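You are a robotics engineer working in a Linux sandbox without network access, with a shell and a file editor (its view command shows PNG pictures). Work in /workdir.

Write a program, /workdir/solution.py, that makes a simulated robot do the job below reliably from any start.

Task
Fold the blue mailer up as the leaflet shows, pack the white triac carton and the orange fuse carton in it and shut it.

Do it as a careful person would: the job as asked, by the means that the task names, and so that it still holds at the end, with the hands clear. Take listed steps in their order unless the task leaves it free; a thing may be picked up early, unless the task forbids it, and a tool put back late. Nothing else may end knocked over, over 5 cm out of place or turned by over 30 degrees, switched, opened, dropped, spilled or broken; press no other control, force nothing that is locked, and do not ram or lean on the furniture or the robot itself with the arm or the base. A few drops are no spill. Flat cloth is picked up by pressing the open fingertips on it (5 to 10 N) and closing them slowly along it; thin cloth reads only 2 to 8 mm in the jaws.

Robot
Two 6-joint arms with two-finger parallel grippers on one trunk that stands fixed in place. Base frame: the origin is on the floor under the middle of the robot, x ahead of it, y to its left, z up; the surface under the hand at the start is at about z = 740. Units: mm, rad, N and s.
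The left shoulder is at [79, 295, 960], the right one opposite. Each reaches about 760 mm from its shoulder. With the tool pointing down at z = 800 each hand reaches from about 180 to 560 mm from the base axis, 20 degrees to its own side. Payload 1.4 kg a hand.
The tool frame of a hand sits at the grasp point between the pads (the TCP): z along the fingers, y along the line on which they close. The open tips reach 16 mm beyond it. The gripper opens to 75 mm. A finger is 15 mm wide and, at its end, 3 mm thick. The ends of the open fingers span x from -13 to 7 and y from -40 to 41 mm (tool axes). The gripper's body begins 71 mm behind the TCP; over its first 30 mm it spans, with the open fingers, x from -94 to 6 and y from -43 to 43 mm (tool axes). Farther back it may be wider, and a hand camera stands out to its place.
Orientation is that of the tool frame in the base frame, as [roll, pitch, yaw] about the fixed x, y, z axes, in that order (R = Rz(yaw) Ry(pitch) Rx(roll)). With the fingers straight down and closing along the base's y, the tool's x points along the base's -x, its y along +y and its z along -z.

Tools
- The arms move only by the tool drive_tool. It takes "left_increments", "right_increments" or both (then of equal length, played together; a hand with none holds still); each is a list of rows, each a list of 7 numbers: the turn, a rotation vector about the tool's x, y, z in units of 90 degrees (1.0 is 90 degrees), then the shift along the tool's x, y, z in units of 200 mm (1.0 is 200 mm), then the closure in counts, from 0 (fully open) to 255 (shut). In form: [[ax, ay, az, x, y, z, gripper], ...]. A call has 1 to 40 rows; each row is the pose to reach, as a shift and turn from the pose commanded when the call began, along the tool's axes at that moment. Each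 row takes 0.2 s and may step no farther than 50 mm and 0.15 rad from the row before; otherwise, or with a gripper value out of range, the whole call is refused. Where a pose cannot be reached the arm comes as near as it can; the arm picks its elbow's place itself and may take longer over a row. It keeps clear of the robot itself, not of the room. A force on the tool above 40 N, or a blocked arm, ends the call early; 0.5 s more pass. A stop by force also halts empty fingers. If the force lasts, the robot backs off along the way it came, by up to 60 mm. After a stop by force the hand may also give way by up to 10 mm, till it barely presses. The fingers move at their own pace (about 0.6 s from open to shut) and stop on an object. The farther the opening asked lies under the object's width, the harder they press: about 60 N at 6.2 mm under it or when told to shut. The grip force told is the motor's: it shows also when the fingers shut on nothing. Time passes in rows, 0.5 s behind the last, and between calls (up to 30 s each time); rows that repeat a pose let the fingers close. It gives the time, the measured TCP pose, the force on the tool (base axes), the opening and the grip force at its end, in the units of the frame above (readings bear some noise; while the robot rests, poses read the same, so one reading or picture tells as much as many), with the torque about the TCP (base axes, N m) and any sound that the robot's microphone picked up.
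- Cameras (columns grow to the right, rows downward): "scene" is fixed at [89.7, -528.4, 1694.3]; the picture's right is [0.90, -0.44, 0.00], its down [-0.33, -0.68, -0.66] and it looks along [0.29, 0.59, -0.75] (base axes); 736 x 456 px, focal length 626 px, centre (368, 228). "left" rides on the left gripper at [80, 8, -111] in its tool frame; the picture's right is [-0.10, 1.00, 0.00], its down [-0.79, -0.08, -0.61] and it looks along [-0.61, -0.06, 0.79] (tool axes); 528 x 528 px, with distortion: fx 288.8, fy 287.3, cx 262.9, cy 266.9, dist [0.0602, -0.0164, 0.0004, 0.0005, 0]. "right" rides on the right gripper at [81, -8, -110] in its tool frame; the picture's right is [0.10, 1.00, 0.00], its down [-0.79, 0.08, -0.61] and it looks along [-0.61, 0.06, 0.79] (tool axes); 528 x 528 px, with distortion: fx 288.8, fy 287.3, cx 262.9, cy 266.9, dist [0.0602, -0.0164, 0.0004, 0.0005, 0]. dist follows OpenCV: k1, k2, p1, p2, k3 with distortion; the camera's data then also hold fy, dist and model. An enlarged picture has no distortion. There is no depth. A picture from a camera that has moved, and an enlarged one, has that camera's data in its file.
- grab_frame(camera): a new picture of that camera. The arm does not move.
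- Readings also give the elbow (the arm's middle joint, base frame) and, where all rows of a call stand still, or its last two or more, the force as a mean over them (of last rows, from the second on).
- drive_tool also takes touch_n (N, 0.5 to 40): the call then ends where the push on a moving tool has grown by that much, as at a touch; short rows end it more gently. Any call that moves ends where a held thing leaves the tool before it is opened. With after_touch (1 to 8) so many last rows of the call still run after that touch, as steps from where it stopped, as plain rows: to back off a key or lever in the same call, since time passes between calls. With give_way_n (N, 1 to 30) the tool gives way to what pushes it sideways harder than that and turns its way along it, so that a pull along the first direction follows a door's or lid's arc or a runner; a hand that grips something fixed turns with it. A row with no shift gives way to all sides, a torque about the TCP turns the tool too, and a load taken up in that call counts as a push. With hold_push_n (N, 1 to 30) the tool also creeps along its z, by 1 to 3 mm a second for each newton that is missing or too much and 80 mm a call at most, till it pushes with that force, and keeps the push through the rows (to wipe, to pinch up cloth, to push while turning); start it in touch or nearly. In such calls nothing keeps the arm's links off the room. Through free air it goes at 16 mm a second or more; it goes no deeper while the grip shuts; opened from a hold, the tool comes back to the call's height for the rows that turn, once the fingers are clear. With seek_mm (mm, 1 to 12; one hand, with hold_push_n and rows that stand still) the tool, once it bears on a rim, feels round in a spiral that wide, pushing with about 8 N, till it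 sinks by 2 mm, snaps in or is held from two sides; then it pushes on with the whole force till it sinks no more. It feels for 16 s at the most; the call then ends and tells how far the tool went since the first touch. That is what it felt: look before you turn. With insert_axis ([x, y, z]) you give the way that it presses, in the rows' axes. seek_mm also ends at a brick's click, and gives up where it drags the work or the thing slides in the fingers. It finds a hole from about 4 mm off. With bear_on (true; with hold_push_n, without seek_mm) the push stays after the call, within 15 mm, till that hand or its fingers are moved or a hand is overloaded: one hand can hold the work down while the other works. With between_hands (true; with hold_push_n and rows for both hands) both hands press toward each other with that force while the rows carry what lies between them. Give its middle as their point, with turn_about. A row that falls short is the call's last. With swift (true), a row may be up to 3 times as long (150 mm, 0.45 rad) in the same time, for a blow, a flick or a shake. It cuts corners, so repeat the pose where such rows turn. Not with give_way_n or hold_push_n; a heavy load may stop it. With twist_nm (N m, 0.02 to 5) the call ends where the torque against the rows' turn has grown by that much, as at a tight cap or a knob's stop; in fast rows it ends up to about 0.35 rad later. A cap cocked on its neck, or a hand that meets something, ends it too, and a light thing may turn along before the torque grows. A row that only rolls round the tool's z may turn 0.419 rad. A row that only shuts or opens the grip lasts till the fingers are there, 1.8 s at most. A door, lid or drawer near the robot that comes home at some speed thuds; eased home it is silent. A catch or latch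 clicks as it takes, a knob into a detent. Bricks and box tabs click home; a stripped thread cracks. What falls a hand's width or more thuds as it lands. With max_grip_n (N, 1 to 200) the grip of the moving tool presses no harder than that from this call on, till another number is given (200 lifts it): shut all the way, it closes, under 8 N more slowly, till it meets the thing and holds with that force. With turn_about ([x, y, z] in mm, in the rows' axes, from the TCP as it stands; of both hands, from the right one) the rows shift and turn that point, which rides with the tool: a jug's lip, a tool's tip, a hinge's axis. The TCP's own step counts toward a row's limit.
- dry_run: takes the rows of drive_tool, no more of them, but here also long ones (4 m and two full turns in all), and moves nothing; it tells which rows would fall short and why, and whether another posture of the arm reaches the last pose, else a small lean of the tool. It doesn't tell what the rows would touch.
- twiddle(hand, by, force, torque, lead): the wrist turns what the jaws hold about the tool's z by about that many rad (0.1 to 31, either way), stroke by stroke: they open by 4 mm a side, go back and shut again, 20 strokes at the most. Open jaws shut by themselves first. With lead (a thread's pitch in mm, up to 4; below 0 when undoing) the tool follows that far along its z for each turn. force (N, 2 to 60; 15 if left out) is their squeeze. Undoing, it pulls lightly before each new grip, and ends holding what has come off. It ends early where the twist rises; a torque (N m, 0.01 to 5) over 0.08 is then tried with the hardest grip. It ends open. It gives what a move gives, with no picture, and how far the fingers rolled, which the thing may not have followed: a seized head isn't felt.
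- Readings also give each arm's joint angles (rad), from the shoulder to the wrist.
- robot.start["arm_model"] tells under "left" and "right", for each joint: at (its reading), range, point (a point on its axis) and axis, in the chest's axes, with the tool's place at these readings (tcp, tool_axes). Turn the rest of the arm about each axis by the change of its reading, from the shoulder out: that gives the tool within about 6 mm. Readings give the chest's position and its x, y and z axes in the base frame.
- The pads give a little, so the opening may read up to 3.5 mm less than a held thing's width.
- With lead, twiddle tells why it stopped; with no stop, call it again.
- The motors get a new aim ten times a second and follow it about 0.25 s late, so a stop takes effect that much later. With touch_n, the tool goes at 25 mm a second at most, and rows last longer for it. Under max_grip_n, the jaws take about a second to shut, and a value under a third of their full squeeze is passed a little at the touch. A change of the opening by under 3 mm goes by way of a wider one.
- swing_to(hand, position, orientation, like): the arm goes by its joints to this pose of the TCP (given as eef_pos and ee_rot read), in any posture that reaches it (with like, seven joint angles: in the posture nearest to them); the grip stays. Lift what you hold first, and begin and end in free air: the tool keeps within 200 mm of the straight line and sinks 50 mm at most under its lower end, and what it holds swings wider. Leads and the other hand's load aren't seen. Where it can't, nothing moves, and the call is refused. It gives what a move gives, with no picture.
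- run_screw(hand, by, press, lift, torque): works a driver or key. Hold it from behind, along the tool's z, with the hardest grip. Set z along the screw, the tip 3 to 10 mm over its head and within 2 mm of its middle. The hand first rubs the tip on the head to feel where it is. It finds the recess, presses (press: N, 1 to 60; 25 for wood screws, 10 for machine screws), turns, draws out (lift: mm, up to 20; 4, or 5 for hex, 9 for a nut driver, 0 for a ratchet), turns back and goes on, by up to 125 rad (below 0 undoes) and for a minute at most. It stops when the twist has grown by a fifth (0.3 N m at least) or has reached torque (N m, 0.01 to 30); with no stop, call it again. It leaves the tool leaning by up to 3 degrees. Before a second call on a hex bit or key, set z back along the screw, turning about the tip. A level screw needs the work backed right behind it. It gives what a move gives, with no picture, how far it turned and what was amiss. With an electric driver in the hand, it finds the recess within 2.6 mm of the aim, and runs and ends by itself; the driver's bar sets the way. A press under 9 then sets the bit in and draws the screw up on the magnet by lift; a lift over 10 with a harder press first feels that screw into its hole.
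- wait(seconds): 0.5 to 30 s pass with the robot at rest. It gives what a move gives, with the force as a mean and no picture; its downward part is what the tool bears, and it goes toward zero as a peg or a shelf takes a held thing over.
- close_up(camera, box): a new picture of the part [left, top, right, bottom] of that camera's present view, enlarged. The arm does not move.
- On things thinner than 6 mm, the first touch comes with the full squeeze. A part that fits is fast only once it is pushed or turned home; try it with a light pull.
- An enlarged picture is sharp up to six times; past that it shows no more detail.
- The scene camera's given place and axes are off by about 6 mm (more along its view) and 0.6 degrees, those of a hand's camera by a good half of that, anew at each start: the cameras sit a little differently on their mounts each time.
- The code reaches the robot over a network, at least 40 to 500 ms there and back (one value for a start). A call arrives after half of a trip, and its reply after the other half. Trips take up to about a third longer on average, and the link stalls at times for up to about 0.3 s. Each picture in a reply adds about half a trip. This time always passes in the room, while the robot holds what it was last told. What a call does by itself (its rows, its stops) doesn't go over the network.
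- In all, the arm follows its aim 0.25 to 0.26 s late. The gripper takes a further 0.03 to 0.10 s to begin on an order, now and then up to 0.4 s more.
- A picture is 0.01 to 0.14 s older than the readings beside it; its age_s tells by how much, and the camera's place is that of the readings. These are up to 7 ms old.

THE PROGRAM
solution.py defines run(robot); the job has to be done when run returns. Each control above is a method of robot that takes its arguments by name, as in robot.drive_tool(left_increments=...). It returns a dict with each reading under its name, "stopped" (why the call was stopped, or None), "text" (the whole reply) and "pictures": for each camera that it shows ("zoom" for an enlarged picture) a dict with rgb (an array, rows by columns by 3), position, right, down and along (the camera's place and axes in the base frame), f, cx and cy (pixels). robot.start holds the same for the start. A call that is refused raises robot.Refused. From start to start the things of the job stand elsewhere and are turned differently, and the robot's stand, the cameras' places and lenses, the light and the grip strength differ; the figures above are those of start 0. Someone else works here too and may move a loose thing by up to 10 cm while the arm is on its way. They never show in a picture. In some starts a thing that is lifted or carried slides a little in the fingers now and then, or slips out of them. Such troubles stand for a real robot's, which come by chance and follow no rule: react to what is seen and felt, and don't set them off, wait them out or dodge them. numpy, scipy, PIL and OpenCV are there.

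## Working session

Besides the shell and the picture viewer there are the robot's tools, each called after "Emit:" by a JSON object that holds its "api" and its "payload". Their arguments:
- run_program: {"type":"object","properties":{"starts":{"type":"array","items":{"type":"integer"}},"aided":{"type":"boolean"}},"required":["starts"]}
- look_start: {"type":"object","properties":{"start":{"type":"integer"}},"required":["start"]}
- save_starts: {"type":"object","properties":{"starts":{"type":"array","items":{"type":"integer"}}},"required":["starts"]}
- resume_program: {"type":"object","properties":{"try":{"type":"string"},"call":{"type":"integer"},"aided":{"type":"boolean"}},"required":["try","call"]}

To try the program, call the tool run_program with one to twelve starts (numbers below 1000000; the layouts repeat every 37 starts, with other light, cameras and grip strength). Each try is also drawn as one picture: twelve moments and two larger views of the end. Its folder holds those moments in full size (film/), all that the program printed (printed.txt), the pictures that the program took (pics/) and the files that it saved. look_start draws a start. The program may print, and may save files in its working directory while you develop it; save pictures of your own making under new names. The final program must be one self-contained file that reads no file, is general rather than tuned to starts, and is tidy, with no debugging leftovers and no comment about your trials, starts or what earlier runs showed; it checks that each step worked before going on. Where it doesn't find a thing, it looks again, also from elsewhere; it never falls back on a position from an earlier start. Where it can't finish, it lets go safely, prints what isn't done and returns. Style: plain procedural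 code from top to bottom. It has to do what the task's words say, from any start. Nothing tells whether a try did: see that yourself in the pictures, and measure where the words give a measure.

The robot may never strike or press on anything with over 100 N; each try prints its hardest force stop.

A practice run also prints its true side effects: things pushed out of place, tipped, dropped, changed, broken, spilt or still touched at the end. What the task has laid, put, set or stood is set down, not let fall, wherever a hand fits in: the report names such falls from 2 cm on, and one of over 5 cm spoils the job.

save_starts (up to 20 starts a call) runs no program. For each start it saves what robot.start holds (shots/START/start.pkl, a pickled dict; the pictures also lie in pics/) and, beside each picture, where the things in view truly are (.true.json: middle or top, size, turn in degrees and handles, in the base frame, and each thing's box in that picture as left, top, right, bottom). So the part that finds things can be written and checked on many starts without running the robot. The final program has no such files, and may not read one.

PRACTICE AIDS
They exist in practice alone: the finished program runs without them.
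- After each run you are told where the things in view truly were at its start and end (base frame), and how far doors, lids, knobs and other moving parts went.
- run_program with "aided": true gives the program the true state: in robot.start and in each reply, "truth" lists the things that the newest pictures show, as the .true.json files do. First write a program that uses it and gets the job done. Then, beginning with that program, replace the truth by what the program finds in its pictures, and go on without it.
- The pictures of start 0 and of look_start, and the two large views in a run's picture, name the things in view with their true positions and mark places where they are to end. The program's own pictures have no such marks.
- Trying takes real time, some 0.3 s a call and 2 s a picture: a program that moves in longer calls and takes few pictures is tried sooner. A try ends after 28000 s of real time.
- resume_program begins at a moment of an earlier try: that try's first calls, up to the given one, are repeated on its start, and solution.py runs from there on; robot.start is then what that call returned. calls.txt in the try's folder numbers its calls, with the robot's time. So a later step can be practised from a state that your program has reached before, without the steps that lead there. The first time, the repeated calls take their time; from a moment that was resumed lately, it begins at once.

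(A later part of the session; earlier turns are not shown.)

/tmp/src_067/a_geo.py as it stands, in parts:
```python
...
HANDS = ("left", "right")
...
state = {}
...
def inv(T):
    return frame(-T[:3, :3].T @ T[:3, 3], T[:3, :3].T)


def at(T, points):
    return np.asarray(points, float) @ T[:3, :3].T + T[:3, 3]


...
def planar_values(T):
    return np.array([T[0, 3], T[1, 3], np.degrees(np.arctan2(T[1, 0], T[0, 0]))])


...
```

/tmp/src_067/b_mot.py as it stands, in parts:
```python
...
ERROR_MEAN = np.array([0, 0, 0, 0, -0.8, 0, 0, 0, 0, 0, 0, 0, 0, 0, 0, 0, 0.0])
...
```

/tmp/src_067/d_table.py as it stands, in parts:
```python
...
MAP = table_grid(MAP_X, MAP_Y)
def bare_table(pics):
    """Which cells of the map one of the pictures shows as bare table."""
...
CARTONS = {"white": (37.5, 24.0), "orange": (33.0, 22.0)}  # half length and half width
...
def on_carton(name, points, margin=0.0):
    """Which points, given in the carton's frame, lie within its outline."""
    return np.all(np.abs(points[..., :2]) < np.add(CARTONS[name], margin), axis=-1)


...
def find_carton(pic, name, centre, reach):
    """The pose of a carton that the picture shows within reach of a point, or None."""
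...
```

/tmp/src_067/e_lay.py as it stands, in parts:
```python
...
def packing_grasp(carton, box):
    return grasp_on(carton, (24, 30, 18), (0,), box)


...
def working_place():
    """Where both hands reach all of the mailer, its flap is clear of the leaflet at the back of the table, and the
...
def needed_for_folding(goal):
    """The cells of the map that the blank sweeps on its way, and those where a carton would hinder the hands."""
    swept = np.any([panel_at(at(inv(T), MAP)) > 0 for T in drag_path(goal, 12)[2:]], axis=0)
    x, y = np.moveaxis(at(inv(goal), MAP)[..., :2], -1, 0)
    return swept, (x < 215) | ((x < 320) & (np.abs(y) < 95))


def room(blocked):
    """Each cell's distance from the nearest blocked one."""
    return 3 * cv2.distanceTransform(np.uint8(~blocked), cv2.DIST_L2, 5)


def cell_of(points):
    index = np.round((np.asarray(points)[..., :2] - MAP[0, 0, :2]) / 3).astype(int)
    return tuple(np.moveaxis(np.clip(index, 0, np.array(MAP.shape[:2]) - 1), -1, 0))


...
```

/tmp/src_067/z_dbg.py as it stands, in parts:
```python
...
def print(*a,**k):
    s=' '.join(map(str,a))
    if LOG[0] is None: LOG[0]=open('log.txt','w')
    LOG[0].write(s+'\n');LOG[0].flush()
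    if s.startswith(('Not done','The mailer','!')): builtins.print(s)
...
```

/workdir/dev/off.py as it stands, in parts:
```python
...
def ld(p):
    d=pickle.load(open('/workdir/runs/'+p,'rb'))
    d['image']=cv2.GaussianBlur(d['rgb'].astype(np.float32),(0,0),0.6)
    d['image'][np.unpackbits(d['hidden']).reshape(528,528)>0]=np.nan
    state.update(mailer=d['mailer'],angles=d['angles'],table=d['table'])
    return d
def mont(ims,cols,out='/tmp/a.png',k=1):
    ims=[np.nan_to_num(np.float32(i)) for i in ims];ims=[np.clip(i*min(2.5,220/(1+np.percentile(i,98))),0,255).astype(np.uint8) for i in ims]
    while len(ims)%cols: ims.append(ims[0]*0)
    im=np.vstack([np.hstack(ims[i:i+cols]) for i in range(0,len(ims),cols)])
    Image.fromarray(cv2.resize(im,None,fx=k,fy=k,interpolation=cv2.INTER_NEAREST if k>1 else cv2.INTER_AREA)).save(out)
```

View /workdir/runs/072_start37/film.png

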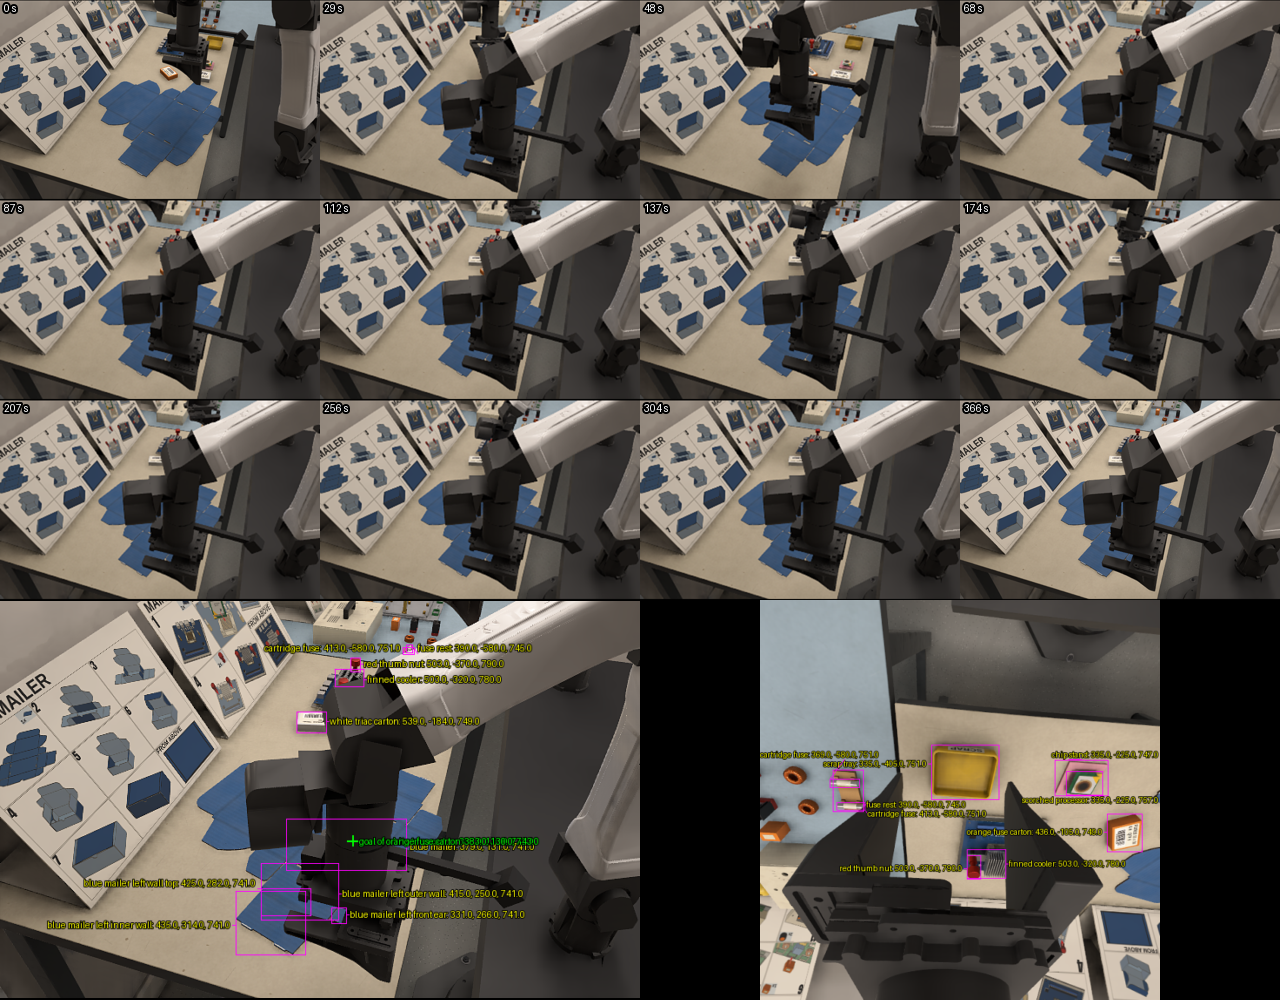

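```bash
cd /workdir && for s in 45 51; do echo == $s; awk '/SAVED box/{f=1} f' runs/072_start$s/log.txt | cut -c1-150 | grep -v "^look_at\|^rest\|^rise" | head -70; done; cat dev/off.py
```

```text
== 45
SAVED box call 276 t 583.9
hover:951 #286 r [410   5  66] off [ 0 -2  0] F [0 0 0] g74.9/0 white[463, -287, 749, -101, 0]
hover:950 #288 r [410   4  79] off [ 0 -3 -1] F [0 0 1] g74.9/0 
hover:951 #289 r [446  72  68] off [ 0 -1  2] F [ 0  0 -1] g74.9/0 
view_box:1278 #291 r [446  71 109] off [-1 -2 -1] F [0 0 1] g74.9/0 
view_box:1279 #292 r [ 66 -30 166] off [ 2  0 -2] F [0 0 1] g74.9/0 
view_box:1279 #294 r [101 -68 184] off [-1  2  1] F [0 0 0] g74.9/0 
  MEASURE #295 r True moved [-0.5 -0.1  0.1] {} err [-0.7  1.9 -0.4]
stand_by:1272 #296 r [220 -20 129] off [ 0  0 -1] F [0 0 1] g74.9/0 
hover:951 #305 r [449  72  66] off [1 0 0] F [0 0 0] g74.9/0 
view_box:1278 #307 r [449  69 109] off [ 1 -2 -1] F [0 0 1] g74.9/0 
view_box:1279 #308 r [ 64 -31 167] off [ 0 -1 -1] F [0 0 0] g74.9/0 
view_box:1279 #310 r [101 -68 183] off [-1  1  0] F [0 0 0] g74.9/0 
  MEASURE #311 r True moved [-0.  -0.2 -0. ] {} err [-0.5  1.8 -0.4]
stand_by:1272 #312 r [220 -20 129] off [ 0  0 -1] F [0 0 1] g74.9/0 
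hover:951 #321 r [447  72  67] off [-1  0  1] F [0 0 0] g74.9/0 
view_box:1278 #323 r [447  71 110] off [-1 -1  0] F [0 0 0] g74.9/0 
view_box:1279 #324 r [ 66 -30 167] off [ 2 -1 -1] F [0 0 1] g74.9/0 
view_box:1279 #326 r [102 -68 181] off [ 0  2 -2] F [ 1 -1  2] g74.9/0 
  MEASURE #327 r True moved [ 0.4 -0.1  0.1] {} err [-0.4  2.2 -0.3]
stand_by:1272 #328 r [220 -21 131] off [ 0 -1  1] F [0 0 0] g74.9/0 
hover:951 #337 r [448  73  67] off [0 2 1] F [0 0 0] g74.9/0 
view_box:1278 #339 r [448  70 109] off [ 0 -1 -1] F [0 0 0] g74.9/0 
view_box:1279 #340 r [ 64 -29 170] off [0 1 2] F [ 0  0 -1] g74.9/0 
view_box:1279 #342 r [100 -68 186] off [-1  2  3] F [ 0  0 -1] g74.9/0 
  MEASURE #343 r True moved [ 0.1  0.5 -0.1] {} err [-0.8  2.3 -0.4]
stand_by:1272 #344 r [219 -22 128] off [-1 -2 -2] F [1 0 2] g74.9/0 
hover:951 #353 r [448  73  67] off [-1  1  1] F [0 0 0] g74.9/0 
view_box:1278 #355 r [447  70 109] off [-2 -1 -1] F [0 0 1] g74.9/0 
view_box:1279 #356 r [ 64 -30 168] off [ 1 -1  0] F [0 0 0] g74.9/0 
view_box:1279 #358 r [104 -70 182] off [ 2  0 -1] F [0 0 0] g74.9/0 
  MEASURE #359 r True moved [ 0.1 -0.1  0. ] {} err [-0.7  2.4 -0.4]
stand_by:1272 #360 r [220 -20 130] off [0 0 0] F [0 0 0] g74.9/0 
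hover:951 #369 r [449  71  67] off [0 0 0] F [0 0 0] g74.9/0 
view_box:1278 #371 r [449  70 110] off [ 0 -1  0] F [0 0 0] g74.9/0 
view_box:1279 #372 r [ 65 -31 167] off [ 1 -2 -1] F [0 0 1] g74.9/0 
view_box:1279 #374 r [100 -68 184] off [-2  2  1] F [0 0 0] g74.9/0 
  MEASURE #375 r True moved [-0.4  0.  -0.1] {} err [-0.7  2.  -0.5]
stand_by:1272 #376 r [219 -22 128] off [-1 -2 -2] F [1 0 2] g74.9/0 
hover:951 #385 r [447  73  65] off [-1  1 -1] F [0 0 1] g74.9/0 
view_box:1278 #387 r [448  72 110] off [0 0 0] F [ 0  0 -1] g74.9/0 
view_box:1279 #388 r [ 65 -30 169] off [ 1 -1  1] F [0 0 0] g74.9/0 
view_box:1279 #390 r [103 -70 182] off [ 2 -1 -1] F [0 0 1] g74.9/0 
  MEASURE #391 r True moved [-0.1  0.1  0.1] {} err [-0.8  1.9 -0.4]
stand_by:1272 #392 r [220 -21 130] off [ 0 -1  0] F [0 0 1] g74.9/0 
hover:951 #401 r [448  71  67] off [0 0 1] F [0 0 0] g74.9/0 
view_box:1278 #403 r [448  71 111] off [ 0 -1  1] F [ 0  0 -1] g74.9/0 
view_box:1279 #404 r [ 64 -31 167] off [ 0 -1 -1] F [0 0 0] g74.9/0 
view_box:1279 #406 r [ 98 -70 186] off [-3 -1  3] F [-1  1 -2] g74.9/0 
  MEASURE #407 r True moved [ 0.1  0.2 -0. ] {} err [-1.   2.  -0.4]
stand_by:1272 #408 r [219 -20 129] off [-1  0 -1] F [1 0 1] g74.9/0 
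hover:951 #417 r [448  72  68] off [-1  1  1] F [0 0 0] g74.9/0 
view_box:1278 #419 r [449  71 111] off [0 0 1] F [0 0 0] g74.9/0 
view_box:1279 #420 r [ 65 -31 169] off [ 1 -2  1] F [0 0 0] g74.9/0 
view_box:1279 #422 r [100 -70 184] off [-2 -1  1] F [ 0  1 -1] g74.9/0 
  MEASURE #423 r True moved [ 0.1 -0.3 -0.1] {} err [-0.7  2.  -0.5]
stand_by:1272 #424 r [220 -21 130] off [ 0 -1  0] F [0 0 1] g74.9/0 
Not done: pack the cartons, shut the lid (the cartons could not be put in the box).
let_go:1935 #425 l [-297  -98  169] off [-3  1  5] F [ 0  0 -3] g74.9/0 
let_go:1936 #426 l [-297  -98  169] off [-3  1  5] F [ 0  0 -3] g74.9/0 
let_go:1935 #427 r [220 -21 128] off [ 0 -1 -2] F [0 0 1] g74.9/0 
let_go:1936 #428 r [221 -21 128] off [ 1 -1 -2] F [0 0 1] g74.9/0 
let_go:1937 #429 r [221 -21 128] off [ 1 -1 -2] F [0 0 1] g74.9/0 
== 51
SAVED box call 342 t 710.5
hover:951 #352 r [262  84  66] off [-3  0  0] F [0 0 0] g75.1/0 
take:976 #354 r [255 105  16] off [-2  0  2] F [ 0  0 -1] g75.1/0 
take:978 #355 r [256 103   5] off [-1 -1 -1] F [0 0 0] g75.1/0 
take:979 #356 r [256 105   5] off [-1  0 -1] F [0 0 1] g47.6/22 
pick_up:989 #357 r [258 101  43] off [ 1 -4 -3] F [0 0 1] g47.6/22 white[503, -134, 786, -159, 1]
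carry:970 #358 r [192 -17  47] off [ 2 -2 -3] F [0 0 1] g47.6/22 white[383, -74, 791, -177, 5]
carry:970 #359 r [143 -18  75] off [ 3 -3 -5] F [ 0 -1  2] g47.6/21 white[380, -26, 820, -178, 5]
carry:970 #360 r [ 46 -18  77] off [ 2 -3 -3] F [0 0 0] g47.6/21 white[377, 71, 821, -177, 5]
carry:970 #361 r [37 -8 44] off [ 2 -1 -2] F [0 0 1] g47.6/21 white[385, 82, 788, -177, 6]
carry:970 #362 r [-31  -6  22] off [ 4 -3 -2] F [0 0 1] g47.6/21 white[387, 148, 766, -178, 5]
set_down:999 #363 r [-30  -8  10] off [ 5 -5  0] F [-1  1 -3] g47.6/21 white[386, 148, 755, -178, 5]
set_down:1000 #364 r [-30  -6  11] off [ 5 -3  1] F [-1  1 -3] g56.4/0 white[386, 148, 752, -177, 0]
set_down:1002 #365 r [-34  -4  35] off [ 1 -1 -4] F [0 0 0] g56.4/0 
put_inside:1682 #366 r [ 29 -35 117] off [-1  0 -3] F [0 0 0] g56.4/0 
put_inside:1683 #367 r [ 29 -36 116] off [-1 -1 -4] F [0 0 0] g74.5/0 
view_box:1279 #368 r [ 66 -30 164] off [ 2  0 -4] F [ 0 -1  2] g74.5/0 
view_box:1279 #370 r [102 -69 182] off [ 0  0 -1] F [0 0 0] g74.5/0 
  MEASURE #371 r True moved [-0.5  0.2 -0.1] {} err [-1.1  1.2 -0.4]
stand_by:1272 #372 r [221 -21 128] off [ 1 -1 -2] F [ 1 -1  1] g74.5/0 
hover:951 #381 r [378 -70  67] off [ 0 -2  0] F [ 0  1 -2] g74.5/0 
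take:976 #383 r [374 -46  12] off [ 0 -3 -2] F [0 0 2] g74.5/0 
take:978 #384 r [375 -46   3] off [ 0 -3 -3] F [ 0 -1  4] g74.5/0 
take:979 #385 r [375 -46   3] off [ 0 -3 -3] F [ 0 -2  5] g43.5/27 
pick_up:989 #386 r [375 -45  44] off [ 0 -2 -2] F [ 0 -1  2] g43.5/27 orange[361, -257, 790, -172, 0]
   NOTE #387 ['stopped in row 8 (right hand): the held thing left the tool; the commanded pose is now the measured one']
carry:970 #388 r [194 -18  48] off [ 4 -3 -2] F [ 0 -1  2] g0.0/42 orange[369, -157, 761, -179, 23]
carry_in:1693 #389 r [193 -17 111] off [ 3 -2  1] F [ 0 -1  1] g0.0/42 
carry_in:1694 #390 r [194 -17 111] off [ 4 -2  1] F [0 0 1] g75.1/0 
view_box:1279 #392 r [ 65 -31 166] off [ 1 -1 -2] F [ 1 -1  1] g75.1/0 
view_box:1279 #394 r [101 -69 182] off [-1  0 -1] F [0 0 0] g75.1/0 
  MEASURE #395 r True moved [-0.2 -0.1  0. ] {} err [-1.1  1.1 -0.4]
stand_by:1272 #396 r [222 -19 129] off [ 2  1 -1] F [-1  0 -1] g75.1/0 
Not done: pack the cartons, shut the lid (the orange carton was not found).
let_go:1935 #417 l [-306 -105  167] off [-2  1  3] F [ 0  0 -2] g75.1/0 
let_go:1936 #418 l [-306 -105  167] off [-2  1  3] F [ 0  0 -2] g75.1/0 
let_go:1935 #419 r [455  86 142] off [ 1 -2  0] F [0 0 1] g75.1/0 
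let_go:1936 #420 r [455  86 142] off [ 1 -2  0] F [0 0 1] g75.1/0 
import os;os.environ['OMP_NUM_THREADS']=os.environ['OPENBLAS_NUM_THREADS']='1'
import sys,pickle,glob
exec(''.join(open(f).read() for f in sorted(glob.glob('/workdir/src/[a-y]_*.py'))))
from PIL import Image
np.set_printoptions(precision=2,suppress=True,linewidth=170)
def ld(p):
    d=pickle.load(open('/workdir/runs/'+p,'rb'))
    d['image']=cv2.GaussianBlur(d['rgb'].astype(np.float32),(0,0),0.6)
    d['image'][np.unpackbits(d['hidden']).reshape(528,528)>0]=np.nan
    state.update(mailer=d['mailer'],angles=d['angles'],table=d['table'])
    return d
def mont(ims,cols,out='/tmp/a.png',k=1):
    ims=[np.nan_to_num(np.float32(i)) for i in ims];ims=[np.clip(i*min(2.5,220/(1+np.percentile(i,98))),0,255).astype(np.uint8) for i in ims]
    while len(ims)%cols: ims.append(ims[0]*0)
    im=np.vstack([np.hstack(ims[i:i+cols]) for i in range(0,len(ims),cols)])
    Image.fromarray(cv2.resize(im,None,fx=k,fy=k,interpolation=cv2.INTER_NEAREST if k>1 else cv2.INTER_AREA)).save(out)
```

```bash
cd /workdir && cat src/f_box.py; sed -n 228,275p src/c_vis.py; grep -n "def look_at" -A16 src/*.py | head -60
```

```text
# ------------------------------------------------------------------------------------------------ seeing the box
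def dense_outline(corners):
    """A panel's outline with its corners and a point about every 5 mm."""
    corners = np.c_[corners, np.zeros(len(corners))]
    return np.vstack([np.linspace(a, b, int(np.linalg.norm(b - a) / 5) + 1, endpoint=False)
                      for a, b in zip(corners, np.roll(corners, -1, 0))])


OUTLINES = {name: dense_outline(panel[3]) for name, panel in PANELS.items()}
CREASES = list(PANELS)[1:]


def outlines_in(pic, shape):
    """Pixels on the outline of each panel's near face. A shape is the mailer's x, y, heading and fold angles."""
    seen, points = inv(pic["pose"]) @ planar(shape), []
    for name, F in panel_frames(dict(zip(CREASES, shape[3:]))).items():
        F = seen @ F
        points.append(at(F, OUTLINES[name] + CARD * UP * (F[:3, 2] @ F[:3, 3] < 0)))
    return np.split(project(pic, np.vstack(points)), np.cumsum([len(p) for p in points[:-1]]))


def closed(mask):
    return cv2.morphologyEx(np.uint8(mask), cv2.MORPH_CLOSE, np.ones((7, 7), np.uint8))


def silhouette(pic, outlines):
    mask = np.zeros(pic["rgb"].shape[:2], np.uint8)
    for outline in outlines:
        cv2.fillPoly(mask, [np.int32(np.clip(outline, -3000, 3000) * 8)], 1, shift=3)
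    return closed(mask)


def distances(mask):
    return cv2.distanceTransform(np.uint8(mask == 0), cv2.DIST_L2, 5)


def card_in(pic):
    """Which pixels show blue card, and which show something else than card or a hand."""
    hidden, seen = np.uint8(np.isnan(pic["image"][..., 0])), inv(pic["pose"]) @ pic["other hand"]
    for finger in fingers(pic["other gap"]):
        points = at(seen, np.vstack([finger, HAND_CORNERS[:4]]))
        if points[:, 2].min() > 20:
            cv2.fillConvexPoly(hidden, cv2.convexHull(np.int32(project(pic, points))), 1)
    card = closed(cv2.medianBlur(np.uint8(blueness(pic["image"]) > 0.2), 3)) > 0
    return card & (hidden == 0), ~card & (hidden == 0)


def fit_shape(pic, expected, leeway):
    """The shape near the expected one whose outline fits the picture, and the share of that outline which does."""
    card, plain = card_in(pic)
    vote = np.float32(plain) - np.float32(card)
    outside = cv2.GaussianBlur(distances(card) - distances(plain) + 0.5 * -vote - 0.4, (0, 0), 0.7)
    known = distances(~card & ~plain) * np.pad(np.ones(np.subtract(card.shape, 6), np.float32), 3)

    def cost(shape):
        return np.sum(vote * silhouette(pic, outlines_in(pic, shape))) + 12 * np.sum(((shape - expected) / leeway) ** 2)

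    shape, loose = expected, np.flatnonzero(leeway > 4)
    for step in (4, 2, 1, 2, 1, 0.5, 0.25):
        for k in loose:
            tries = [shape + step * n * min(leeway[k], 12) * np.eye(len(shape))[k] for n in (0, -1, 1, -2, 2)]
            shape = min(tries, key=cost)
    for scale in (5, 3, 1.5, 1):
        outlines = outlines_in(pic, shape)
        pixels = np.vstack(outlines)[None]
        rim = (sample(distances(silhouette(pic, outlines) == 0), pixels)[0] < 1.6) & (sample(known, pixels)[0] > 3)
        if rim.sum() < 60:
            return expected, 0.0

        def misses(v):
            across = np.nan_to_num(sample(outside, np.vstack(outlines_in(pic, v))[None, rim])[0]) / scale
            return np.r_[np.sign(across) * np.sqrt(np.log1p(across ** 2)), (v - expected) / leeway]

        fit = least_squares(misses, shape, jac=lambda v: np.transpose(
            [(misses(v + d) - misses(v - d)) / 0.5 for d in 0.25 * np.eye(len(v))]), max_nfev=5)
        shape = fit.x
    return shape, np.mean(np.abs(fit.fun[:rim.sum()]) < 1.27)


def measure(pic, folded):
    """Updates the mailer's place and fold angles from a picture; `folded` gives the angles that the panels just
    worked on should have. Tells whether the mailer was seen."""
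    angles = {**state["angles"], **folded}
    expected = np.r_[planar_values(state["mailer"]), [angles.get(name, 0.0) for name in CREASES]]
    shape, agreement = fit_shape(pic, expected, np.r_[20, 20, 6, [15 if name in folded else 2 for name in CREASES]])
    if agreement > 0.6:
        state["mailer"], state["angles"] = planar(shape), dict(zip(CREASES, shape[3:]))
    return agreement > 0.6


def ear_angle(pic, hand, wall):
    """The angle at which an ear's brown top edge shows best against the blue around it."""
    name = "%s %s ear" % (hand, wall)
    edge = along_edges([(104, 114.8, 0), (117.4, 113.6, 0), (142.6, 99.6, 0)], 3, False)[0]
    edge = edge * (OUT[hand], 1 if wall == "back" else -1, 0)

    def contrast(angle):
        F = state["mailer"] @ panel_frames({**state["angles"], name: angle})[name]
        blue = np.nan_to_num(blueness(colours_at(pic, at(F, edge[:, None] + np.arange(-6, 10)[:, None] * UP))))
        return np.mean(np.minimum(blue[:, 0], blue[:, -1]) - blue[:, 3:-3].min(1))

    return max(range(-15, 125, 5), key=contrast)


def stand_by(hand):
    """Takes a hand to where it waits, up and out beside the box."""
    travel(hand, tool((220 * OUT[hand], -20, 130), (25 * OUT[hand], -15), 20 * OUT[hand]), dwell=0)


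def view_box(hand, out, ahead, height):
    """A picture of the box from this place on the hand's side of it."""
    s, M = OUT[hand], state["mailer"]
    rise(hand)
    travel(hand, viewing(at(M, (out * s, ahead, height)), at(M, (35 * s, 10, 35)), M[:3, :3] @ (s, -0.8, 0)), gap=75)
    return shoot(hand)


def look(hand, folded=()):
    """Measures the mailer, from one place after another till it is seen. Gives the picture."""
    for eye in ((200, -160, 250), (240, -100, 300), (170, -170, 340)):
        pic = view_box(hand, *eye)
        if measure(pic, dict(folded)):
            stand_by(hand)
            return pic
    raise RuntimeError("the mailer was lost from sight")


def persist(complaint, step, *arguments):
    """Repeats a step till it tells that it has worked."""
    if not any(step(*arguments) for _ in range(4)):
        raise RuntimeError(complaint)
    rng = state["random"]
    while True:
        tip = at(state["mailer"], rng.uniform((-200, -120, 70), (200, 120, 150)))
        lean = rng.normal(0, 25, 2)
        T = frame(tip, rx(lean[0]) @ ry(lean[1]) @ rz(rng.uniform(-110, 110)) @ DOWN)
        camera = inv(state["mailer"]) @ T @ state["mount"][hand]
        ray = camera[:3, :3] @ unit((0, -0.35, 1))
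        x, y, _ = camera[:3, 3] - ray * camera[2, 3] / min(ray[2], -0.01)
        if (np.hypot(*lean) < 50 and ray[2] < -0.4 and abs(x) < 130 and abs(y - 30) < 110
                and tip[0] > 230 and at(T, (-44, 0, -166))[0] > 260
                and all(reachable(hand, between(state["aim"][hand], T, t), 0.08) for t in np.linspace(1, 0.2, 9))):
            return T


def calibrate(count):
    """Finds the blank anew and takes so many more views of it with each hand."""
    for _ in range(3):
        state["places"].append(state["mailer"])
        first = len(state["views"])
        for hand in HANDS:
            overview(hand)
            solve_errors()
            for _ in range(count):
                go(hand, random_view(hand), speed=200, dwell=2)
                view_blank(hand)
            if hand not in state["camera shift"] or count > 5:
                state["camera shift"][hand] = fit_mount([view for view in state["views"] if view["hand"] == hand])
            rest(hand)
        misfit = solve_errors()[first:]
        if len(misfit) > count + 1 and np.percentile(misfit, 85) < 8:
            return
        del state["views"][first:], state["places"][-1]
    raise RuntimeError("the views of the flat mailer do not agree")


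def begin(robot):
    state.update(robot=robot, reply=robot.start, mailer=planar((400, 120, -90)), angles={}, views=[], places=[],
                 cartons={}, inside={}, clicks=0, adrift=set(), random=np.random.default_rng(1))
    state["camera shift"] = {}
    state["mount"] = {hand: inv(read_pose(hand)) @ camera_pose(robot.start["pictures"][hand]) for hand in HANDS}
    state["error"] = {hand: ERROR_MEAN.copy() for hand in HANDS}
    state["command"] = {hand: read_pose(hand) for hand in HANDS}
    state["way"] = {hand: np.zeros(6) for hand in HANDS}
    state["force"] = {hand: np.zeros(3) for hand in HANDS}
    state["gap"] = {hand: 75.0 for hand in HANDS}
    state["aim"] = {hand: true_pose(hand) for hand in HANDS}


src/c_vis.py:205:def look_at(hand, x, y, distance=330):
src/c_vis.py-206-    """Takes a hand to where its camera looks at a spot of the table, as steeply as the arm allows."""
src/c_vis.py-207-    rise(hand)
src/c_vis.py-208-    target = np.array([x, y, TABLE])
src/c_vis.py-209-    ahead = unit((target - FOOT[hand]) * (1, 1, 0))
src/c_vis.py-210-    for slope in range(16, 70, 3):
src/c_vis.py-211-        T = viewing(target + distance * (cos(slope) * UP - sin(slope) * ahead), target, -ahead)
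src/c_vis.py-212-        if reachable(hand, T, 0.1):
src/c_vis.py-213-            break
src/c_vis.py-214-    travel(hand, T, gap=75)
src/c_vis.py-215-
src/c_vis.py-216-
src/c_vis.py-217-def overview(hand):
src/c_vis.py-218-    """Looks over the table from high up, at one spot after another, till the blank is seen."""
src/c_vis.py-219-    for x, y in ((420, 120), (380, 0), (380, 240), (520, 120), (300, 120)):
src/c_vis.py-220-        look_at(hand, x, y)
src/c_vis.py-221-        if view_blank(hand):
```

```bash
cd /workdir && python3 - <<'E'
exec(open('dev/off.py').read())
ims=[]
for p in ['072_start45/shot287.pkl','072_start45/shot290.pkl','072_start45/shot306.pkl','072_start51/shot398.pkl','072_start51/shot400.pkl','072_start51/shot406.pkl']:
    try:
        d=ld(p);ims.append(d['rgb']);print(p,d['where'],d['table'],[ (t['name'],t['centre']) for t in d['truth'] if 'mailer' not in t['name']])
    except Exception as e: print(p,e)
mont(ims,3)
E
ls runs/072_start45 | tail -70 | head -20
```

```text
072_start45/shot287.pkl hover:952 (np.int64(202), np.int64(330)) [('white triac carton', [463.0, -287.0, 749.0]), ('orange fuse carton', [291.0, -244.0, 749.0]), ('red thumb nut', [453.0, -370.0, 790.0]), ('scorched processor', [285.0, -325.0, 757.0]), ('chip stand', [285.0, -325.0, 747.0]), ('mainboard', [445.0, -420.0, 760.0]), ('scrap tray', [285.0, -505.0, 751.0])]
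072_start45/shot290.pkl hover:952 (np.int64(202), np.int64(330)) [('white triac carton', [463.0, -287.0, 749.0]), ('orange fuse carton', [291.0, -244.0, 749.0]), ('red thumb nut', [453.0, -370.0, 790.0]), ('finned cooler', [453.0, -420.0, 780.0]), ('mainboard', [445.0, -420.0, 760.0]), ('scorched processor', [285.0, -325.0, 757.0]), ('chip stand', [285.0, -325.0, 747.0]), ('scrap tray', [285.0, -505.0, 751.0]), ('leaflet', [739.0, -390.0, 873.0])]
072_start45/shot306.pkl hover:952 (np.int64(202), np.int64(330)) [('white triac carton', [463.0, -287.0, 749.0]), ('orange fuse carton', [291.0, -244.0, 749.0]), ('red thumb nut', [453.0, -370.0, 790.0]), ('finned cooler', [453.0, -420.0, 780.0]), ('mainboard', [445.0, -420.0, 760.0]), ('scorched processor', [285.0, -325.0, 757.0]), ('chip stand', [285.0, -325.0, 747.0]), ('scrap tray', [285.0, -505.0, 751.0]), ('leaflet', [739.0, -390.0, 873.0])]
072_start51/shot398.pkl survey:891 (np.int64(240), np.int64(484)) [('white triac carton', [386.0, 148.0, 752.0]), ('orange fuse carton', [369.0, -157.0, 761.0]), ('scorched processor', [335.0, -175.0, 757.0]), ('chip stand', [335.0, -175.0, 747.0]), ('red thumb nut', [503.0, -220.0, 790.0]), ('finned cooler', [503.0, -270.0, 780.0]), ('red thumb nut', [503.0, -320.0, 790.0]), ('scrap tray', [335.0, -355.0, 751.0]), ('mainboard', [495.0, -270.0, 760.0])]
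072_start51/shot400.pkl survey:891 (np.int64(240), np.int64(484)) [('white triac carton', [386.0, 148.0, 752.0]), ('orange fuse carton', [369.0, -157.0, 761.0]), ('red thumb nut', [503.0, -220.0, 790.0]), ('finned cooler', [503.0, -270.0, 780.0]), ('red thumb nut', [503.0, -320.0, 790.0]), ('mainboard', [495.0, -270.0, 760.0]), ('scorched processor', [335.0, -175.0, 757.0]), ('chip stand', [335.0, -175.0, 747.0])]
072_start51/shot406.pkl survey:891 (np.int64(240), np.int64(484)) [('white triac carton', [386.0, 148.0, 752.0]), ('orange fuse carton', [369.0, -157.0, 761.0]), ('red thumb nut', [503.0, -320.0, 790.0]), ('finned cooler', [503.0, -270.0, 780.0]), ('red thumb nut', [503.0, -220.0, 790.0]), ('mainboard', [495.0, -270.0, 760.0]), ('scrap tray', [335.0, -355.0, 751.0]), ('scorched processor', [335.0, -175.0, 757.0]), ('cartridge fuse', [413.0, -530.0, 751.0])]
shot283.pkl
shot285.pkl
shot287.pkl
shot290.pkl
shot293.pkl
shot295.pkl
shot298.pkl
shot300.pkl
shot302.pkl
shot304.pkl
shot306.pkl
shot309.pkl
shot311.pkl
shot314.pkl
shot316.pkl
shot318.pkl
shot320.pkl
shot322.pkl
shot325.pkl
shot327.pkl
```

View /tmp/a.png

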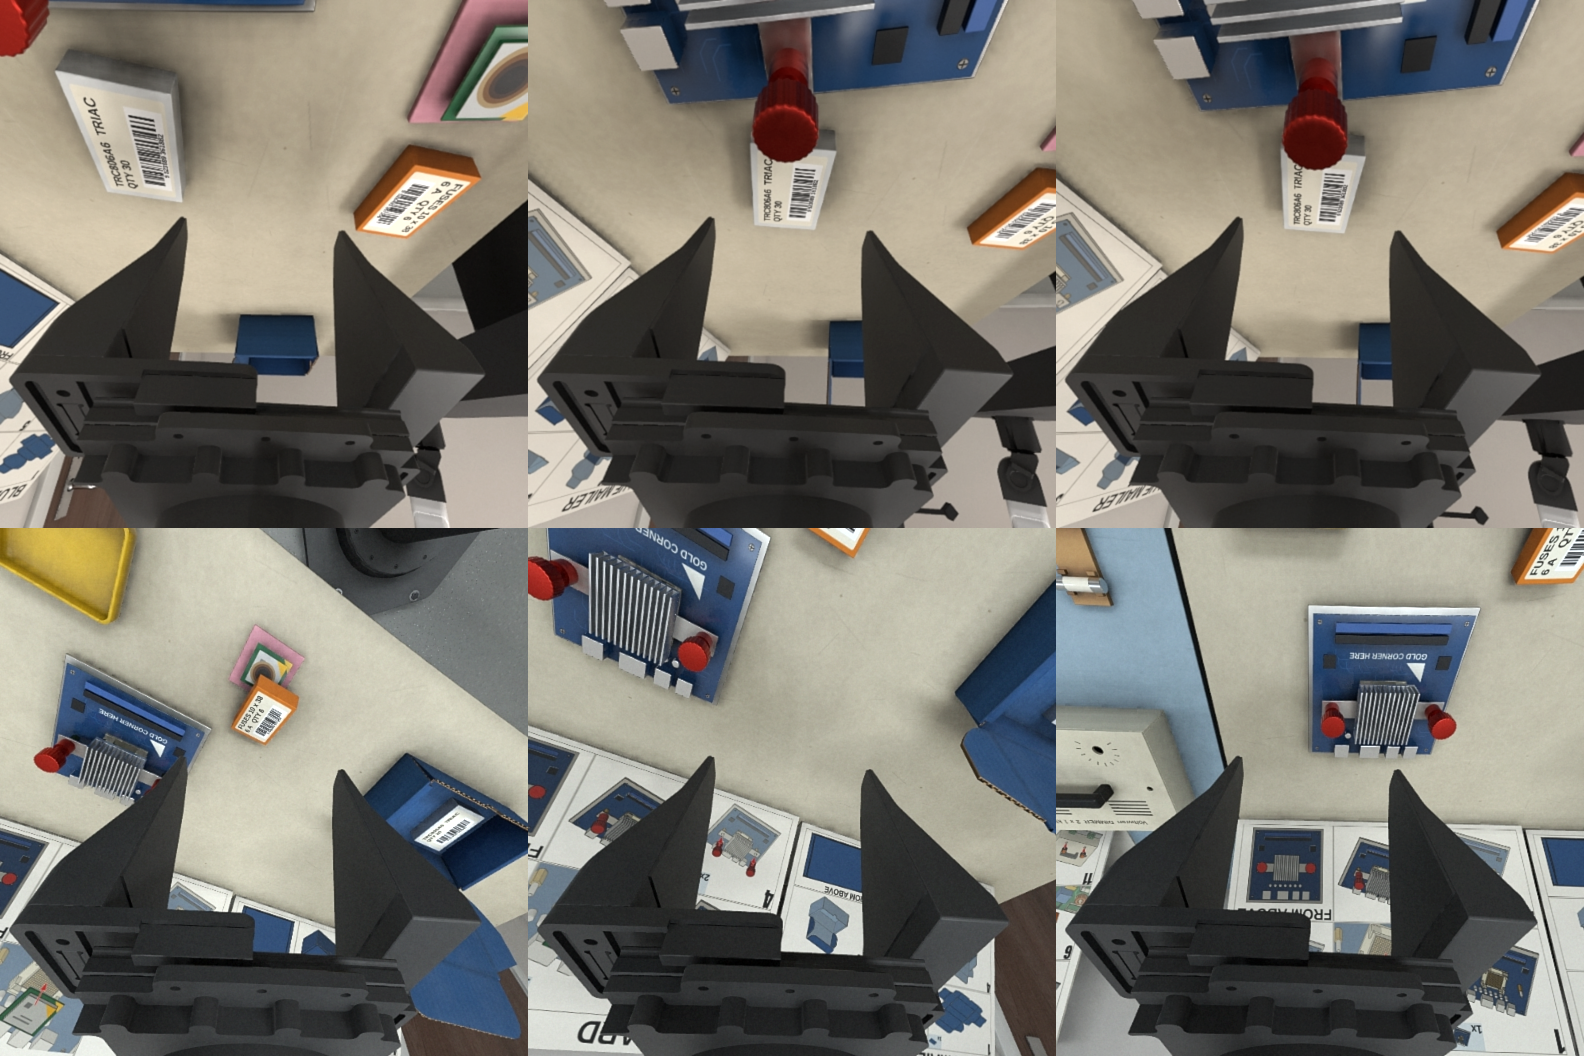

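```bash
cd /workdir && cat > dev/parkmap.py <<'E'
exec(open('dev/off.py').read())
import os
def maps(run,calls,name):
    pics=[ld('%s/shot%03d.pkl'%(run,c)) for c in calls]
    state['error']={h:ERROR_MEAN.copy() for h in HANDS}
    state['cartons']={}
    for n in CARTONS:
        for p in pics:
            T=find_carton(p,n,(430,-170),250)
            if T is not None: state['cartons'][n]=T;break
    goal=working_place();swept,hind=needed_for_folding(goal);bare=bare_table(pics)
    im=np.zeros(bare.shape+(3,),np.uint8);im[bare]=(200,200,200)
    im[swept]=(60,60,255);im[hind&~swept&bare]=(255,200,120)
    cartons=state['cartons'];covers={n:on_carton(n,at(inv(T),MAP),8) for n,T in cartons.items()}
    blocked=(~bare|np.any(list(covers.values()),axis=0))&~on_carton(name,at(inv(cartons[name]),MAP),16)
    sp=room(blocked|swept)
    im[(sp>38)&(room(hind)>6)]=(120,255,120)
    im[(sp>46)&(room(hind)>12)]=(0,160,0)
    for n in covers: im[on_carton(n,at(inv(cartons[n]),MAP))]//=2
    print(planar_values(goal),planar_values(state['mailer']),{n:planar_values(T) for n,T in cartons.items()},state['table'])
    print({n:(packing_grasp(T,goal) is not None,(swept&covers[n]).any(),hind[cell_of(T[:3,3])]) for n,T in cartons.items()})
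    return im[::-1,::-1]
if __name__=='__main__':
    mont([maps('072_start37',[31,33,35,37],'white'),maps('072_start37',[66,68,70,72],'orange'),maps('072_start37',[142,144,146,148],'orange')],3,k=2)
E
python3 dev/parkmap.py
```

```text
[392. 120. -88.] [ 376.67  132.61 -106.86] {'white': array([ 342.71, -133.62,    1.72]), 'orange': array([ 468.02, -113.81,  -41.5 ])} (np.int64(248), np.int64(432))
{'white': (True, np.True_, np.True_), 'orange': (True, np.True_, np.True_)}
[392. 120. -88.] [ 376.67  132.61 -106.86] {'white': array([ 538.37, -184.63,   13.97]), 'orange': array([ 468.04, -113.09,  -41.55])} (np.int64(248), np.int64(432))
{'white': (True, np.False_, np.False_), 'orange': (True, np.True_, np.True_)}
[392. 120. -88.] [ 376.67  132.61 -106.86] {'white': array([ 537.9 , -184.2 ,   13.85]), 'orange': array([ 433.43, -105.34,   27.14])} (np.int64(248), np.int64(432))
{'white': (True, np.False_, np.False_), 'orange': (True, np.True_, np.True_)}
```

View /tmp/a.png

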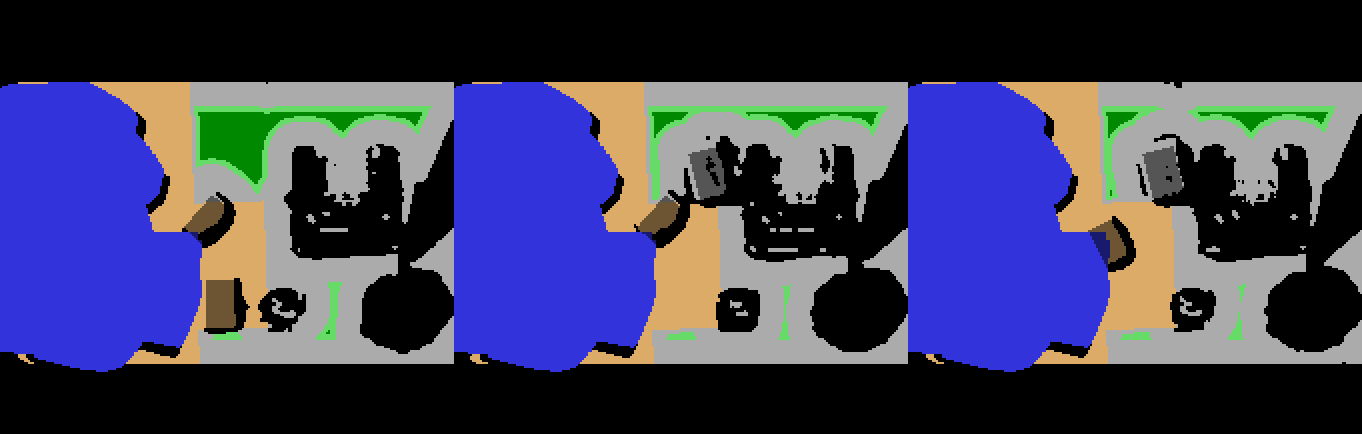

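```bash
cd /workdir && cp -r src /tmp/src_072 && grep -n "def colours_at" -A12 src/c_vis.py; grep -n "def table_grid" -A6 src/c_vis.py; grep -n "def viewing" -A8 src/c_vis.py; grep -n "def shoot" -A22 src/c_vis.py; grep -n "def rise" -A10 src/*.py; grep -n "def rest" -A10 src/*.py; cat dev/sub.py; ls dev
```

```text
38:def colours_at(pic, points):
39-    """The picture's colours at a grid of points in the base frame; NaN where it doesn't show them."""
40-    local = at(inv(pic["pose"]), points)
41-    return sample(pic["image"], np.where(local[..., 2:] > 20, project(pic, local), -9))
42-
43-
44-def table_grid(x, y, height=0.0):
45-    return np.stack(np.broadcast_arrays(np.asarray(x, float)[:, None], y, TABLE + height), -1)
46-
47-
48-def blueness(colours):
49-    return (colours[..., 2] - colours[..., 0]) / (colours[..., 2] + colours[..., 0] + 20)
50-
44:def table_grid(x, y, height=0.0):
45-    return np.stack(np.broadcast_arrays(np.asarray(x, float)[:, None], y, TABLE + height), -1)
46-
47-
48-def blueness(colours):
49-    return (colours[..., 2] - colours[..., 0]) / (colours[..., 2] + colours[..., 0] + 20)
50-
52:def viewing(eye, target, edge):
53-    """The tool pose that has the camera at `eye`, on the side `edge` of the fingers, and the target well clear of
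54-    them in the picture. All in the base frame."""
55-    R = axes(np.subtract(target, eye), edge) @ ry(16)
56-    return frame(eye - R @ (80, 0, -111), R)
57-
58-
59-def edge_lines(pic, seen, points, ways, outward):
60-    """Pixels of edge points and the picture's normals there, on the side that `outward` points to."""
18:def shoot(hand):
19-    """A picture from a hand's camera, with the camera's true pose and a smoothed copy that is NaN behind the gripper."""
20-    pic = dict(state["robot"].grab_frame(camera=hand)["pictures"][hand])
21-    mount = true_mount(hand, state["error"][hand])
22-    hidden = np.zeros(pic["rgb"].shape[:2], np.uint8)
23-    for points in fingers(read_gap(hand)):
24-        cv2.fillConvexPoly(hidden, cv2.convexHull(project(pic, at(inv(mount), points)).astype(np.int32)), 1)
25-    hidden[int(project(pic, at(inv(mount), (-95, 0, -60)))[1]):] = 1
26-    pic["image"] = cv2.GaussianBlur(pic["rgb"].astype(np.float32), (0, 0), 0.6)
27-    pic["image"][cv2.dilate(hidden, np.ones((9, 9), np.uint8)) > 0] = np.nan
28-    pic["pose"], pic["hand"] = true_pose(hand) @ mount, hand
29-    pic["other hand"], pic["other gap"] = true_pose(other(hand)), read_gap(other(hand))
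30-    return pic
31-
32-
33-def sample(image, uv):
34-    return cv2.remap(image, uv[..., 0].astype(np.float32), uv[..., 1].astype(np.float32), cv2.INTER_LINEAR,
35-                     borderMode=cv2.BORDER_CONSTANT, borderValue=(np.nan,) * 4)
36-
37-
38-def colours_at(pic, points):
39-    """The picture's colours at a grid of points in the base frame; NaN where it doesn't show them."""
40-    local = at(inv(pic["pose"]), points)
src/c_vis.py:193:def rise(hand, height=110):
src/c_vis.py-194-    lack = TABLE + height - at(state["aim"][hand], TIP)[2]
src/c_vis.py-195-    if lack > 0:
src/c_vis.py-196-        go(hand, above(state["aim"][hand], lack), speed=200, dwell=0)
src/c_vis.py-197-
src/c_vis.py-198-
src/c_vis.py-199-def rest(hand):
src/c_vis.py-200-    """Takes a hand up and out to its side."""
src/c_vis.py-201-    rise(hand)
src/c_vis.py-202-    travel(hand, frame((260, -420 * OUT[hand], 920), DOWN), gap=75)
src/c_vis.py-203-
src/c_vis.py:199:def rest(hand):
src/c_vis.py-200-    """Takes a hand up and out to its side."""
src/c_vis.py-201-    rise(hand)
src/c_vis.py-202-    travel(hand, frame((260, -420 * OUT[hand], 920), DOWN), gap=75)
src/c_vis.py-203-
src/c_vis.py-204-
src/c_vis.py-205-def look_at(hand, x, y, distance=330):
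src/c_vis.py-206-    """Takes a hand to where its camera looks at a spot of the table, as steeply as the arm allows."""
src/c_vis.py-207-    rise(hand)
src/c_vis.py-208-    target = np.array([x, y, TABLE])
src/c_vis.py-209-    ahead = unit((target - FOOT[hand]) * (1, 1, 0))
def sub(p,*pairs):
    p='/workdir/src/'+p;s=open(p).read()
    for a,b in pairs:
        if isinstance(a,tuple): a=s[s.index(a[0]):s.index(a[1],s.index(a[0])) if a[1] else None]
        assert s.count(a)==1,(s.count(a),a)
        s=s.replace(a,b)
    open(p,'w').write(s)
base0.py
cal.pkl
cal0.py
cal2.pkl
check.py
dbg.py
dry.py
dry2.py
esttab.py
exp.py
exp_scoop.py
fing.pkl
flat.py
geo.py
kin0.py
layouts.pkl
lib0.py
lidtab.py
locktab.py
mot.py
mv0.py
off.py
parkmap.py
rect.py
shots.py
shw.py
sides0.py
stats.py
sub.py
sweeptab.py
t1.py
t10.py
t11.py
t12.py
t13.py
t2.py
t3.py
t4.py
t5.py
t6.py
t7.py
t8.py
t9.py
track.py
vis.py
walls0.py
z_dry3.py
z_full.py
```

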